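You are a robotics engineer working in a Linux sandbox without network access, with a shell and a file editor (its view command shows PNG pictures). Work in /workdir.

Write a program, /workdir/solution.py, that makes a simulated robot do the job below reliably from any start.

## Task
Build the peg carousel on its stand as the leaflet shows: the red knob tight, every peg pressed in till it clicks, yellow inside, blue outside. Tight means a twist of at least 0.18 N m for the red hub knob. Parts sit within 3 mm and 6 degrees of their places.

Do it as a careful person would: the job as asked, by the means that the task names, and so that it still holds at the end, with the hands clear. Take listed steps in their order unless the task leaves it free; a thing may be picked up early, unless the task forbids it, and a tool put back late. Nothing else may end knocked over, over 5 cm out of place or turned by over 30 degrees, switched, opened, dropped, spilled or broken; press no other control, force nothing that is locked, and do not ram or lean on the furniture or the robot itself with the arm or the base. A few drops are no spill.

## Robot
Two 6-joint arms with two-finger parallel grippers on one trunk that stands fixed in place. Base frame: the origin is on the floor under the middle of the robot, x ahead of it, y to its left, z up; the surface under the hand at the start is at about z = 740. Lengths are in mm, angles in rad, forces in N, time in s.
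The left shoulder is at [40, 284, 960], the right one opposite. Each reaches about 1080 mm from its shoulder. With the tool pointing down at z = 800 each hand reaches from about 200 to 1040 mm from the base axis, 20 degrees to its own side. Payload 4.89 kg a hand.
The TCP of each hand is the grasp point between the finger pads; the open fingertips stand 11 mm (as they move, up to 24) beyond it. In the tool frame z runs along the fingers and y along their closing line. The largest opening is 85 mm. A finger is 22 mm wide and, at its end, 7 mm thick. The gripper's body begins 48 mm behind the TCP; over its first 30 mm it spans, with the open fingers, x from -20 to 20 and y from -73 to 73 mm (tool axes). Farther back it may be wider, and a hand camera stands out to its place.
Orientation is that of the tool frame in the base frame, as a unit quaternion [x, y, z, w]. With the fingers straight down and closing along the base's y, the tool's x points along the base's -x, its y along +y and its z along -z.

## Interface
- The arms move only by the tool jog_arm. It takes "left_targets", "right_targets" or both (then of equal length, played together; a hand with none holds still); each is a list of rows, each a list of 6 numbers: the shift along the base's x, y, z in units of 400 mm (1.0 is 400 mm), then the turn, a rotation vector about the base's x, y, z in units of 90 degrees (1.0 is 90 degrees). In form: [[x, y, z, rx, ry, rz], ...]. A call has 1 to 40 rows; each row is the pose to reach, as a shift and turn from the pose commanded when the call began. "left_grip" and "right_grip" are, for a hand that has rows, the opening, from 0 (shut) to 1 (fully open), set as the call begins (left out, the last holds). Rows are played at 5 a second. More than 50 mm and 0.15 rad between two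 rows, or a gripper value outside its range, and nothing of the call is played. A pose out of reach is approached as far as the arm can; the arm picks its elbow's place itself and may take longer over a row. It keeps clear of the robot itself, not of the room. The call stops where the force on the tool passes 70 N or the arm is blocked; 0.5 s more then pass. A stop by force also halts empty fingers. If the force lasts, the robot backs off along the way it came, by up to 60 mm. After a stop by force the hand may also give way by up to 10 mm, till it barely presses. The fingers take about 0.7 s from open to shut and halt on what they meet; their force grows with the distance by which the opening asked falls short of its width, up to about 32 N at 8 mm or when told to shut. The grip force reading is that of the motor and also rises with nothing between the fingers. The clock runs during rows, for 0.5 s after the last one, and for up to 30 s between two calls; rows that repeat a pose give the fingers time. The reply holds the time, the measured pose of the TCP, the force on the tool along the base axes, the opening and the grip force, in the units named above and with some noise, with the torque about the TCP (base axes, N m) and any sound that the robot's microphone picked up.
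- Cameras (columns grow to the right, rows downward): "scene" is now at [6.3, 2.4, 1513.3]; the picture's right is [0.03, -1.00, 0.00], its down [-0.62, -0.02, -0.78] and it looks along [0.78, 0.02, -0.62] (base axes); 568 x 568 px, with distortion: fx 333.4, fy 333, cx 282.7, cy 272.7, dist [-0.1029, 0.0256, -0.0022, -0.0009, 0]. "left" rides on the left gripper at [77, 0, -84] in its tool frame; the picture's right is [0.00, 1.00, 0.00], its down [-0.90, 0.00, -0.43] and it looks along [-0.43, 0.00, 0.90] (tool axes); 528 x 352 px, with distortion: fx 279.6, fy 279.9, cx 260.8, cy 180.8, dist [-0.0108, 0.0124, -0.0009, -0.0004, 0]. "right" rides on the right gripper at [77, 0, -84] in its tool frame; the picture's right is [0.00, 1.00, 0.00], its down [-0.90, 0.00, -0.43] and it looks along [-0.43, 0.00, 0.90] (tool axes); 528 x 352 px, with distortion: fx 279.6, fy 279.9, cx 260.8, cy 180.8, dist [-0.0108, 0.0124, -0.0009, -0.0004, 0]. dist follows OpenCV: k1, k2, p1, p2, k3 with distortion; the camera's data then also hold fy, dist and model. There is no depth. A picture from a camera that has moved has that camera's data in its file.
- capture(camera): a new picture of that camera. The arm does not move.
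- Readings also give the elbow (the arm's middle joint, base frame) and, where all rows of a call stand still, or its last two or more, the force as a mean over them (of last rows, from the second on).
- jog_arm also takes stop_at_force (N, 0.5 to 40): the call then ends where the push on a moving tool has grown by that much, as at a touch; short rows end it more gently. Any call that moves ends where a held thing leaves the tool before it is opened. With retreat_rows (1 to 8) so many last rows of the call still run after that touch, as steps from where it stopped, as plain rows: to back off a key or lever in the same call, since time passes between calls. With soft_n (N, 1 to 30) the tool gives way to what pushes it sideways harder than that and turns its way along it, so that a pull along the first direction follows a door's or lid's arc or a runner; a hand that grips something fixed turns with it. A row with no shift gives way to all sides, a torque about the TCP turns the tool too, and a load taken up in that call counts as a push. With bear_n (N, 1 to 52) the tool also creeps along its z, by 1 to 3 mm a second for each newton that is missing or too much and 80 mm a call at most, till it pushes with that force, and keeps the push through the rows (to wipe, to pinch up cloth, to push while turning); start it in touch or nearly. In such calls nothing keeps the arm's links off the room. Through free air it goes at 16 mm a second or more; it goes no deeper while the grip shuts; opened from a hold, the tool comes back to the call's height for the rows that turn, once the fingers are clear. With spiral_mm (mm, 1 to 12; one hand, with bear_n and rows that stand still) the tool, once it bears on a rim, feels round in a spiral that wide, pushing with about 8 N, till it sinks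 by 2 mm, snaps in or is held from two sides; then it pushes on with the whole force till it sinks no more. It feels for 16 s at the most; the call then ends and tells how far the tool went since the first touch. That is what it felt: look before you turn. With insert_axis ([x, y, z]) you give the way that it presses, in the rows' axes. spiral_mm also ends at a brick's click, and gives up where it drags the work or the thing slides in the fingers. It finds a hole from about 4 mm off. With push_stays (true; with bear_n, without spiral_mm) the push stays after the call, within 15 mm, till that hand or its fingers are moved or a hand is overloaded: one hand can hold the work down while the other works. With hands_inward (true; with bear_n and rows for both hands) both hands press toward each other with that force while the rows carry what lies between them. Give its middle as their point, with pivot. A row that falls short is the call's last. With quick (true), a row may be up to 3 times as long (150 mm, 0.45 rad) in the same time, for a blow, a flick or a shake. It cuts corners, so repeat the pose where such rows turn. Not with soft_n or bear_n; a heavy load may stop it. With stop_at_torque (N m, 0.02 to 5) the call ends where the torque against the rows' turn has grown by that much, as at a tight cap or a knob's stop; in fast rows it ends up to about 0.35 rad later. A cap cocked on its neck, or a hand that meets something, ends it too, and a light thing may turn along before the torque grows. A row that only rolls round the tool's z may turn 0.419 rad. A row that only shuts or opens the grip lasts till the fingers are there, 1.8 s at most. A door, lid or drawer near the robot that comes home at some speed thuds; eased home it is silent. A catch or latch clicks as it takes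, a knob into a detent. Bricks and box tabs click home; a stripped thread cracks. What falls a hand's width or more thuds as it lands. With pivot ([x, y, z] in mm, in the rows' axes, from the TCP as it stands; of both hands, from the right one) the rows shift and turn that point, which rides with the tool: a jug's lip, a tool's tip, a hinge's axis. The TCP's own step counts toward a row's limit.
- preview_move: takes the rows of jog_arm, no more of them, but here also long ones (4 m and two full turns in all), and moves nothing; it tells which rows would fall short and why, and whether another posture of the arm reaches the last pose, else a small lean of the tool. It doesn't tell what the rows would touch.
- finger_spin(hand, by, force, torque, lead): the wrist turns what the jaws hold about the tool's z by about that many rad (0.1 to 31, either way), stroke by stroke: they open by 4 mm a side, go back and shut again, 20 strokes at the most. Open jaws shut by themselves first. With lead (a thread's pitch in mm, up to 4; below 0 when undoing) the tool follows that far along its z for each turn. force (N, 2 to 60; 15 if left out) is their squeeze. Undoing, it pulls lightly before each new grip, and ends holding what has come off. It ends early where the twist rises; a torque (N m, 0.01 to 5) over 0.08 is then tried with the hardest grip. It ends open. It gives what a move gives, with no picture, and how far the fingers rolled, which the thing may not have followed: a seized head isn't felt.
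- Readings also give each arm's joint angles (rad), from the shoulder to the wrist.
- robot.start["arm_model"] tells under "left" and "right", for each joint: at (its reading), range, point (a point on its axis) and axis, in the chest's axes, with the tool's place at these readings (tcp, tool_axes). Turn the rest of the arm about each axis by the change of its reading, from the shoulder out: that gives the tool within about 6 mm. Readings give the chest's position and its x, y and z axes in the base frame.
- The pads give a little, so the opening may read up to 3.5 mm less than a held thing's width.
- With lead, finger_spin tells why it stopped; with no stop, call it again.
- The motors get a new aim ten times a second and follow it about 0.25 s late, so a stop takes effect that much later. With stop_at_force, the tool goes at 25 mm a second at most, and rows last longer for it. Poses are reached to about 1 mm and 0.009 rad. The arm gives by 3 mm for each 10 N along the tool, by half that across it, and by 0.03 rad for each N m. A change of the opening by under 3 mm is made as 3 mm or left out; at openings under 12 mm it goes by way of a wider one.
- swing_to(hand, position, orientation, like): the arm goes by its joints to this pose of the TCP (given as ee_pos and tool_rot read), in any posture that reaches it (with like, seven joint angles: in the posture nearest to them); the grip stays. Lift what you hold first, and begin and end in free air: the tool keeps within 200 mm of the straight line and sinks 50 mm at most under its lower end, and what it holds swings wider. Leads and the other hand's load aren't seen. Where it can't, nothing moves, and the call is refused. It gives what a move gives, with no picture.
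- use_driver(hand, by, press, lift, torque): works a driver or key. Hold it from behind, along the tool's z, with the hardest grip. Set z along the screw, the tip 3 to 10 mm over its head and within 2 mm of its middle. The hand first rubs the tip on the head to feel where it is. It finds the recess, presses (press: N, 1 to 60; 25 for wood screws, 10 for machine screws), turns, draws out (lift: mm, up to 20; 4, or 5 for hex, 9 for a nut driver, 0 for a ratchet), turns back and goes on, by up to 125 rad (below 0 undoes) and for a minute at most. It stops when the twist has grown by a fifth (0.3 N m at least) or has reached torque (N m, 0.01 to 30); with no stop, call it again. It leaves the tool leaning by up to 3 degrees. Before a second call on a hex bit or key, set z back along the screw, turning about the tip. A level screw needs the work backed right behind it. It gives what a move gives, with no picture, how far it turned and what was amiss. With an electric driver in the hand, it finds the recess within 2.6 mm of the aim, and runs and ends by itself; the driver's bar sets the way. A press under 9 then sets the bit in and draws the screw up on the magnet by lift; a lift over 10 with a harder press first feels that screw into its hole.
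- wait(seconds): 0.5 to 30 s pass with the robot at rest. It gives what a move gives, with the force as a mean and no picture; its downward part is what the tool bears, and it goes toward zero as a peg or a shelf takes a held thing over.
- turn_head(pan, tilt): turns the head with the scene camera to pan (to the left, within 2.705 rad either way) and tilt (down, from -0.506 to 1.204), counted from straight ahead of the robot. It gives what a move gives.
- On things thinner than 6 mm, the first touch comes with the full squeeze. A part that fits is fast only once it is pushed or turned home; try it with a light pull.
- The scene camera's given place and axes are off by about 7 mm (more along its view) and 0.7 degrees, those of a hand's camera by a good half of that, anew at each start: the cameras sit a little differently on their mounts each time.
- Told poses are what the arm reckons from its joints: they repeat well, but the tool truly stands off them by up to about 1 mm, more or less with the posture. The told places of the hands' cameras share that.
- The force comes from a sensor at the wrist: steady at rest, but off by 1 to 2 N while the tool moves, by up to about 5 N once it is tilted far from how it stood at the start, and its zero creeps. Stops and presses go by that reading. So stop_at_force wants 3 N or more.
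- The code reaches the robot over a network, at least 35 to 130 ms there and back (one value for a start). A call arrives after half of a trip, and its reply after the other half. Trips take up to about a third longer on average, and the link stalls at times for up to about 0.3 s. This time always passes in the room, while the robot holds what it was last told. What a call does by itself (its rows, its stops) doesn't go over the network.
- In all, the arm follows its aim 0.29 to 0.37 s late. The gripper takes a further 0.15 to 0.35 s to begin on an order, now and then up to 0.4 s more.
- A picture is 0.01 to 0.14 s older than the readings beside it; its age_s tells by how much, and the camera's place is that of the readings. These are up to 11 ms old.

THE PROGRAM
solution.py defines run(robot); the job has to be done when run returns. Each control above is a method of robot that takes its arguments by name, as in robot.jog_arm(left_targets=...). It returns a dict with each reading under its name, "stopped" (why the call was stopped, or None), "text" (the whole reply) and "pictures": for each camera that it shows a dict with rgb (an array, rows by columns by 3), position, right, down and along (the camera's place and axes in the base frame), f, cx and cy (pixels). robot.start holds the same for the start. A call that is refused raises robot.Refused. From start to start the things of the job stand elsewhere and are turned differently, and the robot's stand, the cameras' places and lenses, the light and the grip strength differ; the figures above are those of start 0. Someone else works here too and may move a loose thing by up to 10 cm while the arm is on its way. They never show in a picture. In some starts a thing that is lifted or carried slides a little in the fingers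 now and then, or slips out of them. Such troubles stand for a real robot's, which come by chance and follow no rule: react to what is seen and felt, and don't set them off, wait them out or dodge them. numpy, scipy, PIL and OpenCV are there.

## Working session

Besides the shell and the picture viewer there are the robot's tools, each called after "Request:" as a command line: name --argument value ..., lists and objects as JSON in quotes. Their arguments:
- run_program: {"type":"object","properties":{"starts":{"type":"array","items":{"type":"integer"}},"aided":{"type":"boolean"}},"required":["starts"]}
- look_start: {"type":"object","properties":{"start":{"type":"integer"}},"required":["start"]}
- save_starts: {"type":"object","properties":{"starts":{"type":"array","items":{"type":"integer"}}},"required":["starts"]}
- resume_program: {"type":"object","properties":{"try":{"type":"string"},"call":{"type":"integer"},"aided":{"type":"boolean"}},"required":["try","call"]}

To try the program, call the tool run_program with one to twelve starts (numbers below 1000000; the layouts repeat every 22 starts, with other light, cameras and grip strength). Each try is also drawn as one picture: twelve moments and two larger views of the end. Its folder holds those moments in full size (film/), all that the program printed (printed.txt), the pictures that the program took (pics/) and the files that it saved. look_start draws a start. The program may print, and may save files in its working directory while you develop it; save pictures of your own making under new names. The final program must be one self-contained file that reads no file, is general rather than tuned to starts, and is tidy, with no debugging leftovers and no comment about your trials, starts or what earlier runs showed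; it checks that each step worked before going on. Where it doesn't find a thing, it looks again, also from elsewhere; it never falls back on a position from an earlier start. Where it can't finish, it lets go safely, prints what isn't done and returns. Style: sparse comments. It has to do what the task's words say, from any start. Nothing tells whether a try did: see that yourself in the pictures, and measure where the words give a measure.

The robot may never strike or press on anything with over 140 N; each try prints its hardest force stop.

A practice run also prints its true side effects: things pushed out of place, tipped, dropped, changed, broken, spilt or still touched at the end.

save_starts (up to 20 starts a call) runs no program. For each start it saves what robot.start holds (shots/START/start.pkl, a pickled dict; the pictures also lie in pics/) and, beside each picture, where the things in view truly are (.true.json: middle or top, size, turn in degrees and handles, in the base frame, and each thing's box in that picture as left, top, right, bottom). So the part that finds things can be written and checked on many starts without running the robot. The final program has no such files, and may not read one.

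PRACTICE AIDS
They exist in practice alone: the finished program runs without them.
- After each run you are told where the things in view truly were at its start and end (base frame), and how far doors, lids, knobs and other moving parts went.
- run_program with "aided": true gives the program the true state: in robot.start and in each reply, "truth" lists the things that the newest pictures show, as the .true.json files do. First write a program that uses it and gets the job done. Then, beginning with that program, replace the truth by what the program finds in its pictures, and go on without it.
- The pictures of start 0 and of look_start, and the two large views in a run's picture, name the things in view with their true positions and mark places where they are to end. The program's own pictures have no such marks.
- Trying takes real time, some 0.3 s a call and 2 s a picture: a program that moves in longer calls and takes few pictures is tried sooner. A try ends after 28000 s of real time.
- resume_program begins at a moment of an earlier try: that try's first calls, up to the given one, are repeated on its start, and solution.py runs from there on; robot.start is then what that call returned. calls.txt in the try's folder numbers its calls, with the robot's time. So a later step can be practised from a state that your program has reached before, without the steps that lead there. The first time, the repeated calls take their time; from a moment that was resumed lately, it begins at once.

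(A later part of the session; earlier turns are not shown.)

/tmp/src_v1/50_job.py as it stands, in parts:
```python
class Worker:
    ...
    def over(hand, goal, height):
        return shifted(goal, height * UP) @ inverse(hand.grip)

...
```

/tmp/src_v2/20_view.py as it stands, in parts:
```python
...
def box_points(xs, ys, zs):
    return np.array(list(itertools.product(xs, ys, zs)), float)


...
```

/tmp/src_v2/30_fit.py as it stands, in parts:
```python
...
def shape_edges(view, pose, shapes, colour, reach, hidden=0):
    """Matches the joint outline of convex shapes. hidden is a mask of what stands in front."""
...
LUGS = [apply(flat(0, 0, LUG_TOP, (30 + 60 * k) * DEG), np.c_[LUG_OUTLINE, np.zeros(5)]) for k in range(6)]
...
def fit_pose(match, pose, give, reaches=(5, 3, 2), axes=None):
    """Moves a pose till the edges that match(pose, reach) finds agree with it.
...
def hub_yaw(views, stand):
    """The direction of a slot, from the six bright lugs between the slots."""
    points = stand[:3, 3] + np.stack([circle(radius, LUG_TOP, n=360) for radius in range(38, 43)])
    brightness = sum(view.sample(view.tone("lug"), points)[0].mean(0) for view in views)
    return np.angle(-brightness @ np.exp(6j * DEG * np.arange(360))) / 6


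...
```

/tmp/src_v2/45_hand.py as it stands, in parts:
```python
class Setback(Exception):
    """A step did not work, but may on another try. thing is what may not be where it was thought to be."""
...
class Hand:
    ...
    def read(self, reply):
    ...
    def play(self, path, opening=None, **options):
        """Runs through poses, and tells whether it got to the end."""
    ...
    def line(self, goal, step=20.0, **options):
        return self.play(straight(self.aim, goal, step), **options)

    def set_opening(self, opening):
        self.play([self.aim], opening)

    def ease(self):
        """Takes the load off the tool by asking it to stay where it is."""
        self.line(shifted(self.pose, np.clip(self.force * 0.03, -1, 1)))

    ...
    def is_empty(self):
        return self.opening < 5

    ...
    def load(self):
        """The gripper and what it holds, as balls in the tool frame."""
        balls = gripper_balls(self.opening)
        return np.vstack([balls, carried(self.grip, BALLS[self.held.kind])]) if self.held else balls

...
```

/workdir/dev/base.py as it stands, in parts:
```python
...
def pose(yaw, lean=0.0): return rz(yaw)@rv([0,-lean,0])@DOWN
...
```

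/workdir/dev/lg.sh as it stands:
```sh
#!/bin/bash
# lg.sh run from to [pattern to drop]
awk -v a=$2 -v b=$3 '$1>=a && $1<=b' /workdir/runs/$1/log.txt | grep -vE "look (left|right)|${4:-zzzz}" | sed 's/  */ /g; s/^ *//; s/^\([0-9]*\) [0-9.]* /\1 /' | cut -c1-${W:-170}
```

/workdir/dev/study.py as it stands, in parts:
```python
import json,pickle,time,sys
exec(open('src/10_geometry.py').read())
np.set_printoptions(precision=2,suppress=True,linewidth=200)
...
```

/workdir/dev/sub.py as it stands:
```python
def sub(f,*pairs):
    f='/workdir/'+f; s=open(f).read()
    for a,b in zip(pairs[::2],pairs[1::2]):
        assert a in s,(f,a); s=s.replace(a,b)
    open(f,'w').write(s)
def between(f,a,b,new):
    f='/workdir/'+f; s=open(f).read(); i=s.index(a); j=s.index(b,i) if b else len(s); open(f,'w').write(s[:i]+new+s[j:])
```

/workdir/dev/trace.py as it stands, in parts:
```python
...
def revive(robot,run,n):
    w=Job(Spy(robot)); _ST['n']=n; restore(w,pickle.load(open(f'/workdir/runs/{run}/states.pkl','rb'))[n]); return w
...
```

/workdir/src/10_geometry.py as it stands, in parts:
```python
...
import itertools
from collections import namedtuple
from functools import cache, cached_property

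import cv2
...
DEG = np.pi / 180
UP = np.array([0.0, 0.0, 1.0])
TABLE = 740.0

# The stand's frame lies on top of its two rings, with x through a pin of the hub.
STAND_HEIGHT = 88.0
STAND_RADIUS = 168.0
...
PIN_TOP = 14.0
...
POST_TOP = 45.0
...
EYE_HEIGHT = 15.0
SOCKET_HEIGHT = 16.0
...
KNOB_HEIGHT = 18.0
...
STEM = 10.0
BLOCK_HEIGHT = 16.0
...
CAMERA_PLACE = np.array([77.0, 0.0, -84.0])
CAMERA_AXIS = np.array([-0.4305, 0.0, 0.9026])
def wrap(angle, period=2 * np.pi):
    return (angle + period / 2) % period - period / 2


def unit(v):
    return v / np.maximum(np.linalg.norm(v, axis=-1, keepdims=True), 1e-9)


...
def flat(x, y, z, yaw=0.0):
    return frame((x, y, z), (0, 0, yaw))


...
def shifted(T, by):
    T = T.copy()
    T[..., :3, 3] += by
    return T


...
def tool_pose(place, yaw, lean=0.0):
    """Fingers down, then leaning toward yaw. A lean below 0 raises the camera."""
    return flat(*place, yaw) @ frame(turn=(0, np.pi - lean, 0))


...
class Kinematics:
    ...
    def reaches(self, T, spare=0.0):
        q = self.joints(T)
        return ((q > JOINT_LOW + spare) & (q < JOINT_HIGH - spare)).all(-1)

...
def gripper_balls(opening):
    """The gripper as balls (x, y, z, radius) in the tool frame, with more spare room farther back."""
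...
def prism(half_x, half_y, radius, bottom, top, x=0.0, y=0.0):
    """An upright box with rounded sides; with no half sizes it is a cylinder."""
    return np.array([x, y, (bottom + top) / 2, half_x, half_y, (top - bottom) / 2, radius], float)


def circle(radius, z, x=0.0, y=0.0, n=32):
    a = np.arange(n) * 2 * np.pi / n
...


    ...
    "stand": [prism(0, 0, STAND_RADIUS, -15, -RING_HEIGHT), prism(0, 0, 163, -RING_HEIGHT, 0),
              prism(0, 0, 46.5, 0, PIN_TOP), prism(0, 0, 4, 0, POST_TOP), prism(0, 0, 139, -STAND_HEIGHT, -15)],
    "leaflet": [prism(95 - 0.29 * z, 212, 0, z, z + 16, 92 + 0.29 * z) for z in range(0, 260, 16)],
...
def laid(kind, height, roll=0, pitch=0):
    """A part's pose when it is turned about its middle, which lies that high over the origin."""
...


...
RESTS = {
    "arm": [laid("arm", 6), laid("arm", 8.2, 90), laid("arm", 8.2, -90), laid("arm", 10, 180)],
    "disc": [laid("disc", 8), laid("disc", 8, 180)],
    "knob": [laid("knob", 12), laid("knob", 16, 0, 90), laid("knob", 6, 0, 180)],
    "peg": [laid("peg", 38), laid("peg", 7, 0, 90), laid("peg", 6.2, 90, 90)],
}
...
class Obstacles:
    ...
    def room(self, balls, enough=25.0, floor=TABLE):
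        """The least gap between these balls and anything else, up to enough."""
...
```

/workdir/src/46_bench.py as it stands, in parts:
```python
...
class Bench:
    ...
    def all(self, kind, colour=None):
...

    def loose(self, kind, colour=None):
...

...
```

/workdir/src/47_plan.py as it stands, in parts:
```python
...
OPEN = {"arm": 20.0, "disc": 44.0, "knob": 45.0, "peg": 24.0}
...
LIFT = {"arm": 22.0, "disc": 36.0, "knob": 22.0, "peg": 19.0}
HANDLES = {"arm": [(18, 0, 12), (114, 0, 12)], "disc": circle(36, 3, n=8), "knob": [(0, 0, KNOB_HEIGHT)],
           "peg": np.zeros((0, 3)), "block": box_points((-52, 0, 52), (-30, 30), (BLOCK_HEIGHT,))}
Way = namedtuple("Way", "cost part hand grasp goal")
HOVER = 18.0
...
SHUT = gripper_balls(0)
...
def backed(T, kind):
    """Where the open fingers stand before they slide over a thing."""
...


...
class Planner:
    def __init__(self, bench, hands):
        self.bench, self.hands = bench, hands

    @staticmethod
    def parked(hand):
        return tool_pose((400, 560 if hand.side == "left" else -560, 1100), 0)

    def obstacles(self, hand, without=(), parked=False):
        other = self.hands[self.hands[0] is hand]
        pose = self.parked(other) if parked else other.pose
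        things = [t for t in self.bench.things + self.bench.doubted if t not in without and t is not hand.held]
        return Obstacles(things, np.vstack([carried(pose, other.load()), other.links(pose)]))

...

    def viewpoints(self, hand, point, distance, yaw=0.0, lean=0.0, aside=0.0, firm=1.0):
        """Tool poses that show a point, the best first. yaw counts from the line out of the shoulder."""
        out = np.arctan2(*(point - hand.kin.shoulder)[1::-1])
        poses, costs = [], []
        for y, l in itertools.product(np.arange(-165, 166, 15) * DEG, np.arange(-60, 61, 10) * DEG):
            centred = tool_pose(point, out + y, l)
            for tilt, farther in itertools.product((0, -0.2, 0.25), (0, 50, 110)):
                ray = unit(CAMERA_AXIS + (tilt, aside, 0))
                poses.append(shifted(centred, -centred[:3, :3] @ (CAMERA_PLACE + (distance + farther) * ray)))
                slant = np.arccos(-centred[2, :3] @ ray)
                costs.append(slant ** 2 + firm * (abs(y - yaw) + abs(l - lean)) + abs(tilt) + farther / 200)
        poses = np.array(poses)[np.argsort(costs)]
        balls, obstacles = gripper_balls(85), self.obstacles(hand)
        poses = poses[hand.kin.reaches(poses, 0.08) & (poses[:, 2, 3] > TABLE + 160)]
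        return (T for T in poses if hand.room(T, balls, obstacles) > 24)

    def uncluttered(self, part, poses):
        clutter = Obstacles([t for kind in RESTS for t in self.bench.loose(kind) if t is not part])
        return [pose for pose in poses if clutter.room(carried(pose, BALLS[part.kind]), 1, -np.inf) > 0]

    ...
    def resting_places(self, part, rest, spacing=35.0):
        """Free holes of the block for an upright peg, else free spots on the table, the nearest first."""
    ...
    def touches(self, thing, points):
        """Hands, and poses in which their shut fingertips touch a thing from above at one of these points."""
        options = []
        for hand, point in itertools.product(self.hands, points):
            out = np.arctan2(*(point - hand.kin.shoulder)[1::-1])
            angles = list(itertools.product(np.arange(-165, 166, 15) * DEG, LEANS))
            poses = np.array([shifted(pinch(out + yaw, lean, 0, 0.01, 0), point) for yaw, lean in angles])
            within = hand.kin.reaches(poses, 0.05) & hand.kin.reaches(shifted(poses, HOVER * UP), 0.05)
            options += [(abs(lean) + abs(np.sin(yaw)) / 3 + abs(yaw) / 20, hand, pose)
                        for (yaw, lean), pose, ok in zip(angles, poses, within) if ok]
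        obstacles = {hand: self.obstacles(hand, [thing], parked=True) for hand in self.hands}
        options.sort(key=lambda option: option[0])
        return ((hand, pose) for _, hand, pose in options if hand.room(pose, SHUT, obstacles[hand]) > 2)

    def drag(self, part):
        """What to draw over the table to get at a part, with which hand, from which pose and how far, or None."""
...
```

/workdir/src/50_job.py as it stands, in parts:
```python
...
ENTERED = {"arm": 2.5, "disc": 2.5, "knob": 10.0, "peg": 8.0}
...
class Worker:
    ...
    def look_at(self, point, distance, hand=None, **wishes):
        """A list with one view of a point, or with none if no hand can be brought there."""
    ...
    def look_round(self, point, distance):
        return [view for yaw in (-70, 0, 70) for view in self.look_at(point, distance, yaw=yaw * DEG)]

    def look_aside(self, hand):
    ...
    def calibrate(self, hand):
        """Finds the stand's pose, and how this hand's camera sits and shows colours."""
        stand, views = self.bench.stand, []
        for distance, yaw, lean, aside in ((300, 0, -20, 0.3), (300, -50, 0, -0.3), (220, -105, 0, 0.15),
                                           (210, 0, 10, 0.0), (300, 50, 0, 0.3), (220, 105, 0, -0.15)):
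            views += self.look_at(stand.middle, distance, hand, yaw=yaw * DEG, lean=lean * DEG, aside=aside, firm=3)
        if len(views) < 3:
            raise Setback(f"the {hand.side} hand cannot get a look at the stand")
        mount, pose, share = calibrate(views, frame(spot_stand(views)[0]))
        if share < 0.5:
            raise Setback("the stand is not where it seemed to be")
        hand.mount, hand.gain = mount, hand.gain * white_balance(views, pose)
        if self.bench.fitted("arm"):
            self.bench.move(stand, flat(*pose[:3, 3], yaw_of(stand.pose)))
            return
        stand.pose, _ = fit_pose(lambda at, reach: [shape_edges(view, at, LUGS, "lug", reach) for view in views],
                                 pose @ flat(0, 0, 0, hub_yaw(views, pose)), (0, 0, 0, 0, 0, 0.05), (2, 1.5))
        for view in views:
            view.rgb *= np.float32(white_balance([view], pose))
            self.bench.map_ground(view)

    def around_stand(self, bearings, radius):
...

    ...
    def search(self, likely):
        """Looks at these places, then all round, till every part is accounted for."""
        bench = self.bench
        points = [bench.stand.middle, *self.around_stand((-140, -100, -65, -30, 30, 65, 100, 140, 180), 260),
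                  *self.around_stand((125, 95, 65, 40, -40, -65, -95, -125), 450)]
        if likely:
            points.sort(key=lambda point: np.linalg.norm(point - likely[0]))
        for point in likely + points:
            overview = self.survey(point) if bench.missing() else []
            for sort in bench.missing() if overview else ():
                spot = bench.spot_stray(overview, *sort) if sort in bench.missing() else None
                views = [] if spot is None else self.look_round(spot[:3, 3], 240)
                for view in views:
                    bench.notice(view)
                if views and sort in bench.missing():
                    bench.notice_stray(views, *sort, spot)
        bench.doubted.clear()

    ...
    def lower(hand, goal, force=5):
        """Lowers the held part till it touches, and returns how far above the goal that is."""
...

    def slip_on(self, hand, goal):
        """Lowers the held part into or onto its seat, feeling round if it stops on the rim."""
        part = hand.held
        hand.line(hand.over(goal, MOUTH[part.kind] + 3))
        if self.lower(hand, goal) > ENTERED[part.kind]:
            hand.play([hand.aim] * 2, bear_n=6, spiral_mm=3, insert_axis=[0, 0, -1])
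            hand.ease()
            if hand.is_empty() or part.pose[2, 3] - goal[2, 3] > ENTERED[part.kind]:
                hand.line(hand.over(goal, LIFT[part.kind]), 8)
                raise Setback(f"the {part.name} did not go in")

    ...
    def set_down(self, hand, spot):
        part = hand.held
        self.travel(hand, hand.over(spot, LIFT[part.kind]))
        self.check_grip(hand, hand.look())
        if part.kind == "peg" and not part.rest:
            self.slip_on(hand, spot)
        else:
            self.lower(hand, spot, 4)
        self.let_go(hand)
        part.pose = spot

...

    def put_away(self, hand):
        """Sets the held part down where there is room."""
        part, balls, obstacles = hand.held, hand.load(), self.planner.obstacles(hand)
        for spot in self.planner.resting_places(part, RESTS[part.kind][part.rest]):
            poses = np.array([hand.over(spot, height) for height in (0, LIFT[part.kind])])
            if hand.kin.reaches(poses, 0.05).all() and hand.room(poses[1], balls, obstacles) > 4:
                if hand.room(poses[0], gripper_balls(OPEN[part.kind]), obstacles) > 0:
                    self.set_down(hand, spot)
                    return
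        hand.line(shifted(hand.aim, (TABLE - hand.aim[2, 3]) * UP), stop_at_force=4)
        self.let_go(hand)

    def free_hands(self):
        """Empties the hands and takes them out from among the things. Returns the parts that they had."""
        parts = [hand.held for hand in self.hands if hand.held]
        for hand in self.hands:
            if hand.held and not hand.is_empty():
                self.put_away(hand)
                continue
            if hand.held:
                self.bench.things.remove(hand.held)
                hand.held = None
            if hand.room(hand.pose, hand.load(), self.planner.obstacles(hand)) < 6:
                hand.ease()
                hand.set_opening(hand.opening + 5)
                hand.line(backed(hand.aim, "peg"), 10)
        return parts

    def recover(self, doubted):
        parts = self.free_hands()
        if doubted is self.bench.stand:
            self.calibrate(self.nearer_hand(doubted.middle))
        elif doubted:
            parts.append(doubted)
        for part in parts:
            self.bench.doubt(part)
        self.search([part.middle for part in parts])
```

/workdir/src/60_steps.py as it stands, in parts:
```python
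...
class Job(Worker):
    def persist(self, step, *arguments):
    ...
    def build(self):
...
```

```bash
cd /workdir && python3 - <<'E'
exec(open('/workdir/dev/sub.py').read())
sub('src/10_geometry.py','''              prism(0, 0, 46.5, 0, PIN_TOP), prism(0, 0, 4, 0, POST_TOP), prism(0, 0, 139, -STAND_HEIGHT, -15)],''',
'''              prism(0, 0, 46.5, 0, PIN_TOP), prism(0, 0, 4, 0, POST_TOP), prism(0, 0, 50, -STAND_HEIGHT, -15)]
    + [prism(0, 0, 21, -STAND_HEIGHT, -15, *leg[:2]) for leg in circle(124, 0, n=24)[5::6]],''',
'laid("peg", 7, 0, 90)','laid("peg", 7.2, 0, 87)',
'from collections import namedtuple\n','from collections import namedtuple\nfrom contextlib import suppress\n',
"with x through a pin of the hub.","with x through the hub's far right pin.")
sub('src/50_job.py','''        stand.pose, _ = fit_pose(lambda at, reach: [shape_edges(view, at, LUGS, "lug", reach) for view in views],
                                 pose @ flat(0, 0, 0, hub_yaw(views, pose)), (0, 0, 0, 0, 0, 0.05), (2, 1.5))
''','''        far_right = self.bench.facing - 30 * DEG
        yaw = far_right + wrap(hub_yaw(views, pose) - far_right, 60 * DEG)
        stand.pose, _ = fit_pose(lambda at, reach: [shape_edges(view, at, LUGS, "lug", reach) for view in views],
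                                 pose @ flat(0, 0, 0, yaw), (0, 0, 0, 0, 0, 0.05), (2, 1.5))
''','''        return [view for yaw in (-70, 0, 70) for view in self.look_at(point, distance, yaw=yaw * DEG)]
''','''        views = []
        for yaw in (-70, 0, 70):
            views += self.look_at(point, distance, yaw=yaw * DEG, unlike=views)
        return views
''','''                  *self.around_stand((125, 95, 65, 40, -40, -65, -95, -125), 450)]
''','''                  *self.around_stand((125, 95, 65, 40, -40, -65, -95, -125), 450),
                  *self.around_stand((-60, -100, -140, 180, 140, 100, 60), 135)]
''','''        if self.lower(hand, goal) > ENTERED[part.kind]:
            hand.play([hand.aim] * 2, bear_n=6, spiral_mm=3, insert_axis=[0, 0, -1])
''','''        if self.lower(hand, goal) > ENTERED[part.kind]:
            hand.play([hand.aim] * 2, bear_n=6, spiral_mm=3, insert_axis=[0, 0, -1])
''','''    @staticmethod
    def let_go(hand):''','''    def tap_in(self, hand, hole):
        """Feels for a hole of the block by tapping with the held peg, since a spiral would drag the block along."""
        aside = hand.aim[:3, 1]
        taps = itertools.product(np.arange(-5, 6) * 1.7, (0, -1.5, 1.5))
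        for x, y in sorted(taps, key=lambda tap: np.hypot(tap[0], 3 * tap[1])):
            spot = shifted(hole, x * np.cross(aside, UP) + y * aside)
            hand.line(hand.over(spot, STEM + 4))
            if self.lower(hand, spot) < 5:
                return
        hand.line(hand.over(hole, LIFT["peg"]), 8)
        raise Setback(f"the {hand.held.name} did not go into the block")

    @staticmethod
    def let_go(hand):''','''        if part.kind == "peg" and not part.rest:
            self.slip_on(hand, spot)''','''        if part.kind == "peg" and not part.rest:
            self.tap_in(hand, spot)''')
between('src/50_job.py','    def put_away(','    def recover(','''    def put_away(self, hand):
        """Sets the held part down where there is room, or else on what lies below it."""
        part, balls, obstacles = hand.held, hand.load(), self.planner.obstacles(hand)

        def suits(spot):
            down, up = (hand.over(spot, height) for height in (0, LIFT[part.kind]))
            return (hand.kin.reaches(np.array([down, up]), 0.05).all() and hand.room(up, balls, obstacles) > 4
                    and hand.room(down, gripper_balls(OPEN[part.kind]), obstacles) > 0)

        with suppress(Setback, StopIteration):
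            self.set_down(hand, next(filter(suits, self.planner.resting_places(part, RESTS[part.kind][part.rest]))))
        if hand.held and not hand.is_empty():
            hand.line(shifted(hand.aim, (TABLE - hand.aim[2, 3]) * UP), stop_at_force=4)
            self.let_go(hand)

    def free_hands(self):
        """Empties the hands and takes them out from among the things. Returns the parts that they had."""
        parts = [hand.held for hand in self.hands if hand.held]
        for hand in self.hands:
            if hand.held and not hand.is_empty():
                self.put_away(hand)
            if hand.held:
                self.bench.things.remove(hand.held)
                hand.held = None
            if hand.room(hand.pose, hand.load(), self.planner.obstacles(hand)) < 6:
                hand.ease()
                hand.set_opening(hand.opening + 5)
                hand.line(backed(hand.aim, "peg"), 10)
        return parts

''')
between('src/47_plan.py','    def viewpoints(','    def uncluttered(','''    def viewpoints(self, hand, point, distance, yaw=0.0, lean=0.0, aside=0.0, firm=1.0, unlike=()):
        """Tool poses that show a point, the best first. yaw counts from the line out of the shoulder."""
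        out, hub = np.arctan2(*(point - hand.kin.shoulder)[1::-1]), self.bench.stand.middle
        poses, costs = [], []
        for y, l in itertools.product(np.arange(-165, 166, 15) * DEG, np.arange(-60, 61, 10) * DEG):
            centred = tool_pose(point, out + y, l)
            for tilt, farther in itertools.product((0, -0.2, 0.25), (0, 50, 110)):
                ray = unit(CAMERA_AXIS + (tilt, aside, 0))
                poses.append(shifted(centred, -centred[:3, :3] @ (CAMERA_PLACE + (distance + farther) * ray)))
                costs.append(firm * (abs(y - yaw) + abs(l - lean)) + abs(tilt) + farther / 200)
        poses = np.array(poses)
        sights = unit(poses[:, :3, 3] + poses[:, :3, :3] @ CAMERA_PLACE - point)
        costs += np.arccos(np.minimum(sights[:, 2], 1)) ** 2
        for view in unlike:
            costs += 3 * np.maximum(0.45 - np.linalg.norm(sights - unit(view.eye - point), axis=1), 0)
        if point[2] < hub[2] - 30:
            past_rim = point + sights * (hub[2] - point[2]) / np.maximum(sights[:, 2:], 0.1) - hub
            costs += np.maximum(STAND_RADIUS + 45 - np.linalg.norm(past_rim, axis=1), 0) / 12
        poses = poses[np.argsort(costs)]
        balls, obstacles = gripper_balls(85), self.obstacles(hand)
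        poses = poses[hand.kin.reaches(poses, 0.08) & (poses[:, 2, 3] > TABLE + 140)]
        return (T for T in poses if hand.room(T, balls, obstacles) > 24)

''')
sub('src/47_plan.py','''HANDLES = {"arm": [(18, 0, 12), (114, 0, 12)], "disc": circle(36, 3, n=8), "knob": [(0, 0, KNOB_HEIGHT)],
           "peg": np.zeros((0, 3)), "block": box_points((-52, 0, 52), (-30, 30), (BLOCK_HEIGHT,))}''',
'''HANDLES = {"arm": [(18, 0, 12), (114, 0, 12), (0, 0, EYE_HEIGHT), (131, 0, SOCKET_HEIGHT)],
           "disc": circle(36, 3, n=8), "knob": [(0, 0, KNOB_HEIGHT)], "peg": np.zeros((0, 3)),
           "block": box_points((-52, 0, 52), (-30, 30), (BLOCK_HEIGHT,))}''',
'''        return ((hand, pose) for _, hand, pose in options if hand.room(pose, SHUT, obstacles[hand]) > 2)
''','''        return ((hand, pose) for _, hand, pose in options
                if all(hand.room(T, SHUT, obstacles[hand]) > 2 for T in (pose, shifted(pose, HOVER * UP))))
''')
E
cat > dev/res.py <<'E'

# resume from a snapshot; RUN and N are filled in by res.sh
def run(robot):
    w=revive(robot,RUN,N); w.get_bearings=lambda:None
    for h in w.hands: h.aim=h.pose
    if LOST:
        h=min(w.hands,key=lambda h:h.opening); t=min(w.bench.loose(LOST[0]),key=lambda t:np.linalg.norm(t.pose[:2,3]-LOST[1:])); w.bench.things.remove(t); w.search([h.pose[:3,3]])
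    try:
        for sort in SORTS: w.persist(w.fit_part,sort)
        if not SORTS: w.build()
        print('done')
    except Setback as e: print('FAILED',e)
E
cat > dev/res.sh <<'E'
#!/bin/bash
# res.sh run snapshot lost sorts [extras]
printf "\nRUN,N,LOST,SORTS='$1',$2,$3,$4\n" > /tmp/res_args.py; shift 4; /workdir/dev/mk.sh dev/trace.py "$@" /tmp/res_args.py dev/res.py
E
chmod +x dev/res.sh; dev/lg.sh 015_start2 50 63 "jog_|fit "; dev/lg.sh 015_start17 88 103 "jog_|fit "; sed -n 60,66p runs/015_start2/calls.txt | cut -c1-100
```

```text
50 check_grip 
50 fit_pose share 0.99 moved [0. 0.24 0. ] rpy[0. 0. 0.] 
50 slip_on [830.12 130.69 828.76] rpy[ 0. 0. -19.7]
52 lower HEIGHT 0.2
52 leave 
55 fit_part ('arm', 'white') =====
55 pick left white arm rest 0 [816.86 465.08 740. ] rpy[ 0. 0. -73.] lean 0
63 SETBACK in fit_part the left hand was stopped on its way
63 recover 
63 search 
88 lower HEIGHT 0.0
88 leave 
91 fit_part ('arm', 'white') =====
91 pick left white arm rest 0 [938.95 214.37 740. ] rpy[ 0. 0. -102.5] lean 30
103 INJECT white arm at [920.99 -30.61 895.73]
103 SETBACK in fit_part injected
103 recover 
103 search 
60 104.4 s jog_arm
61 104.4 s capture
62 106.0 s jog_arm
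63 109.3 s jog_arm
64 111.3 s jog_arm
65 111.3 s capture
66 114.3 s jog_arm
```

```bash
cd /workdir && ls && wc -l src/* && cat dev/mk.sh dev/res.sh dev/res.py dev/drop.py dev/go.py dev/inj.sh
```

```text
dev
pics
runs
shots
solution.py
src
start0
  314 src/10_geometry.py
   92 src/20_view.py
  172 src/30_fit.py
  132 src/40_spot.py
   92 src/45_hand.py
  192 src/46_bench.py
  304 src/47_plan.py
  309 src/50_job.py
  214 src/60_steps.py
 1821 total
#!/bin/bash
# usage: mk.sh [extra dev files]
cd /workdir; cat src/[0-9]*.py "$@" > solution.py; python3 -m py_compile solution.py && wc -l solution.py; rm -rf __pycache__
#!/bin/bash
# res.sh run snapshot lost sorts [extras]
printf "\nRUN,N,LOST,SORTS='$1',$2,$3,$4\n" > /tmp/res_args.py; shift 4; /workdir/dev/mk.sh dev/trace.py "$@" /tmp/res_args.py dev/res.py

# resume from a snapshot; RUN and N are filled in by res.sh
def run(robot):
    w=revive(robot,RUN,N); w.get_bearings=lambda:None
    for h in w.hands: h.aim=h.pose
    if LOST:
        h=min(w.hands,key=lambda h:h.opening); t=min(w.bench.loose(LOST[0]),key=lambda t:np.linalg.norm(t.pose[:2,3]-LOST[1:])); w.bench.things.remove(t); w.search([h.pose[:3,3]])
    try:
        for sort in SORTS: w.persist(w.fit_part,sort)
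        if not SORTS: w.build()
        print('done')
    except Setback as e: print('FAILED',e)

# practice only: lets parts fall on purpose, to exercise the recovery
import os
_DROP=dict(arm=0.3,disc=0.0,knob=0.3,peg=0.9); _RNG=None; _DONE=set()
def truth_near(p,r=130):
    for e in _ST['r'].get('truth',[]) if 'r' in _ST else []:
        if np.linalg.norm(np.array(e.get('centre',(0,0,0)))[:2]-p[:2])<r: yield e
_tr=Worker.travel
def _travel(s,hand,goal,opening=None):
    global _RNG
    if _RNG is None: _RNG=np.random.default_rng(int(abs(s.bench.stand.middle[1])*1000))
    part=hand.held; key=part and (part.name,len(s.bench.fitted(part.kind,part.colour)))
    if part and key not in _DONE and goal[2,3]>850:
        _DONE.add(key)
        if _RNG.random()<_DROP[part.kind]:
            path=s.planner.route(hand,goal); k=int(_RNG.integers(1,9) if _RNG.random()<0.75 else _RNG.integers(1,max(2,len(path)-3))); k=min(k,len(path)-3)
            hand.play(path[:k]); hand.play(path[k:k+3],hand.opening+12); hand.play([hand.aim]*2); hand.set_opening(0)
            log('INJECT',part.name,'at',part.middle); raise Setback('injected')
    return _tr(s,hand,goal,opening)
Worker.travel=_travel
_cap=Hand.look
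def _look2(h):
    class R:
        def capture(s,**k): r=rb.capture(**k); _ST['truth']=r.get('truth',[]); return r
    rb=h.robot; h.robot=R()
    try: v=_cap(h)
    finally: h.robot=rb
    _VIEWS[-1]['truth']=[{k:e.get(k) for k in('name','centre','yaw','tilt','size')} for e in _ST['truth']]
    return v
Hand.look=_look2
_run=run
def run(robot):
    t=time.process_time(); _run(Spy(robot)); log('cpu %.0f'%(time.process_time()-t))
#!/bin/bash
for d in "$@"; do echo "== $d"; grep -E "INJECT|notice_stray|SETBACK in (fit_part|recover|inspect)|left the tool|put_away|leant|(clearing|drag) PLAN" $d/log.txt | grep -v injected | sed 's/notice_stray missing//; s/SETBACK in//; s/  */ /g' | cut -c1-120 | uniq -c -f2 | sed 's/^ *1 //' | head -${H:-30}; done
```

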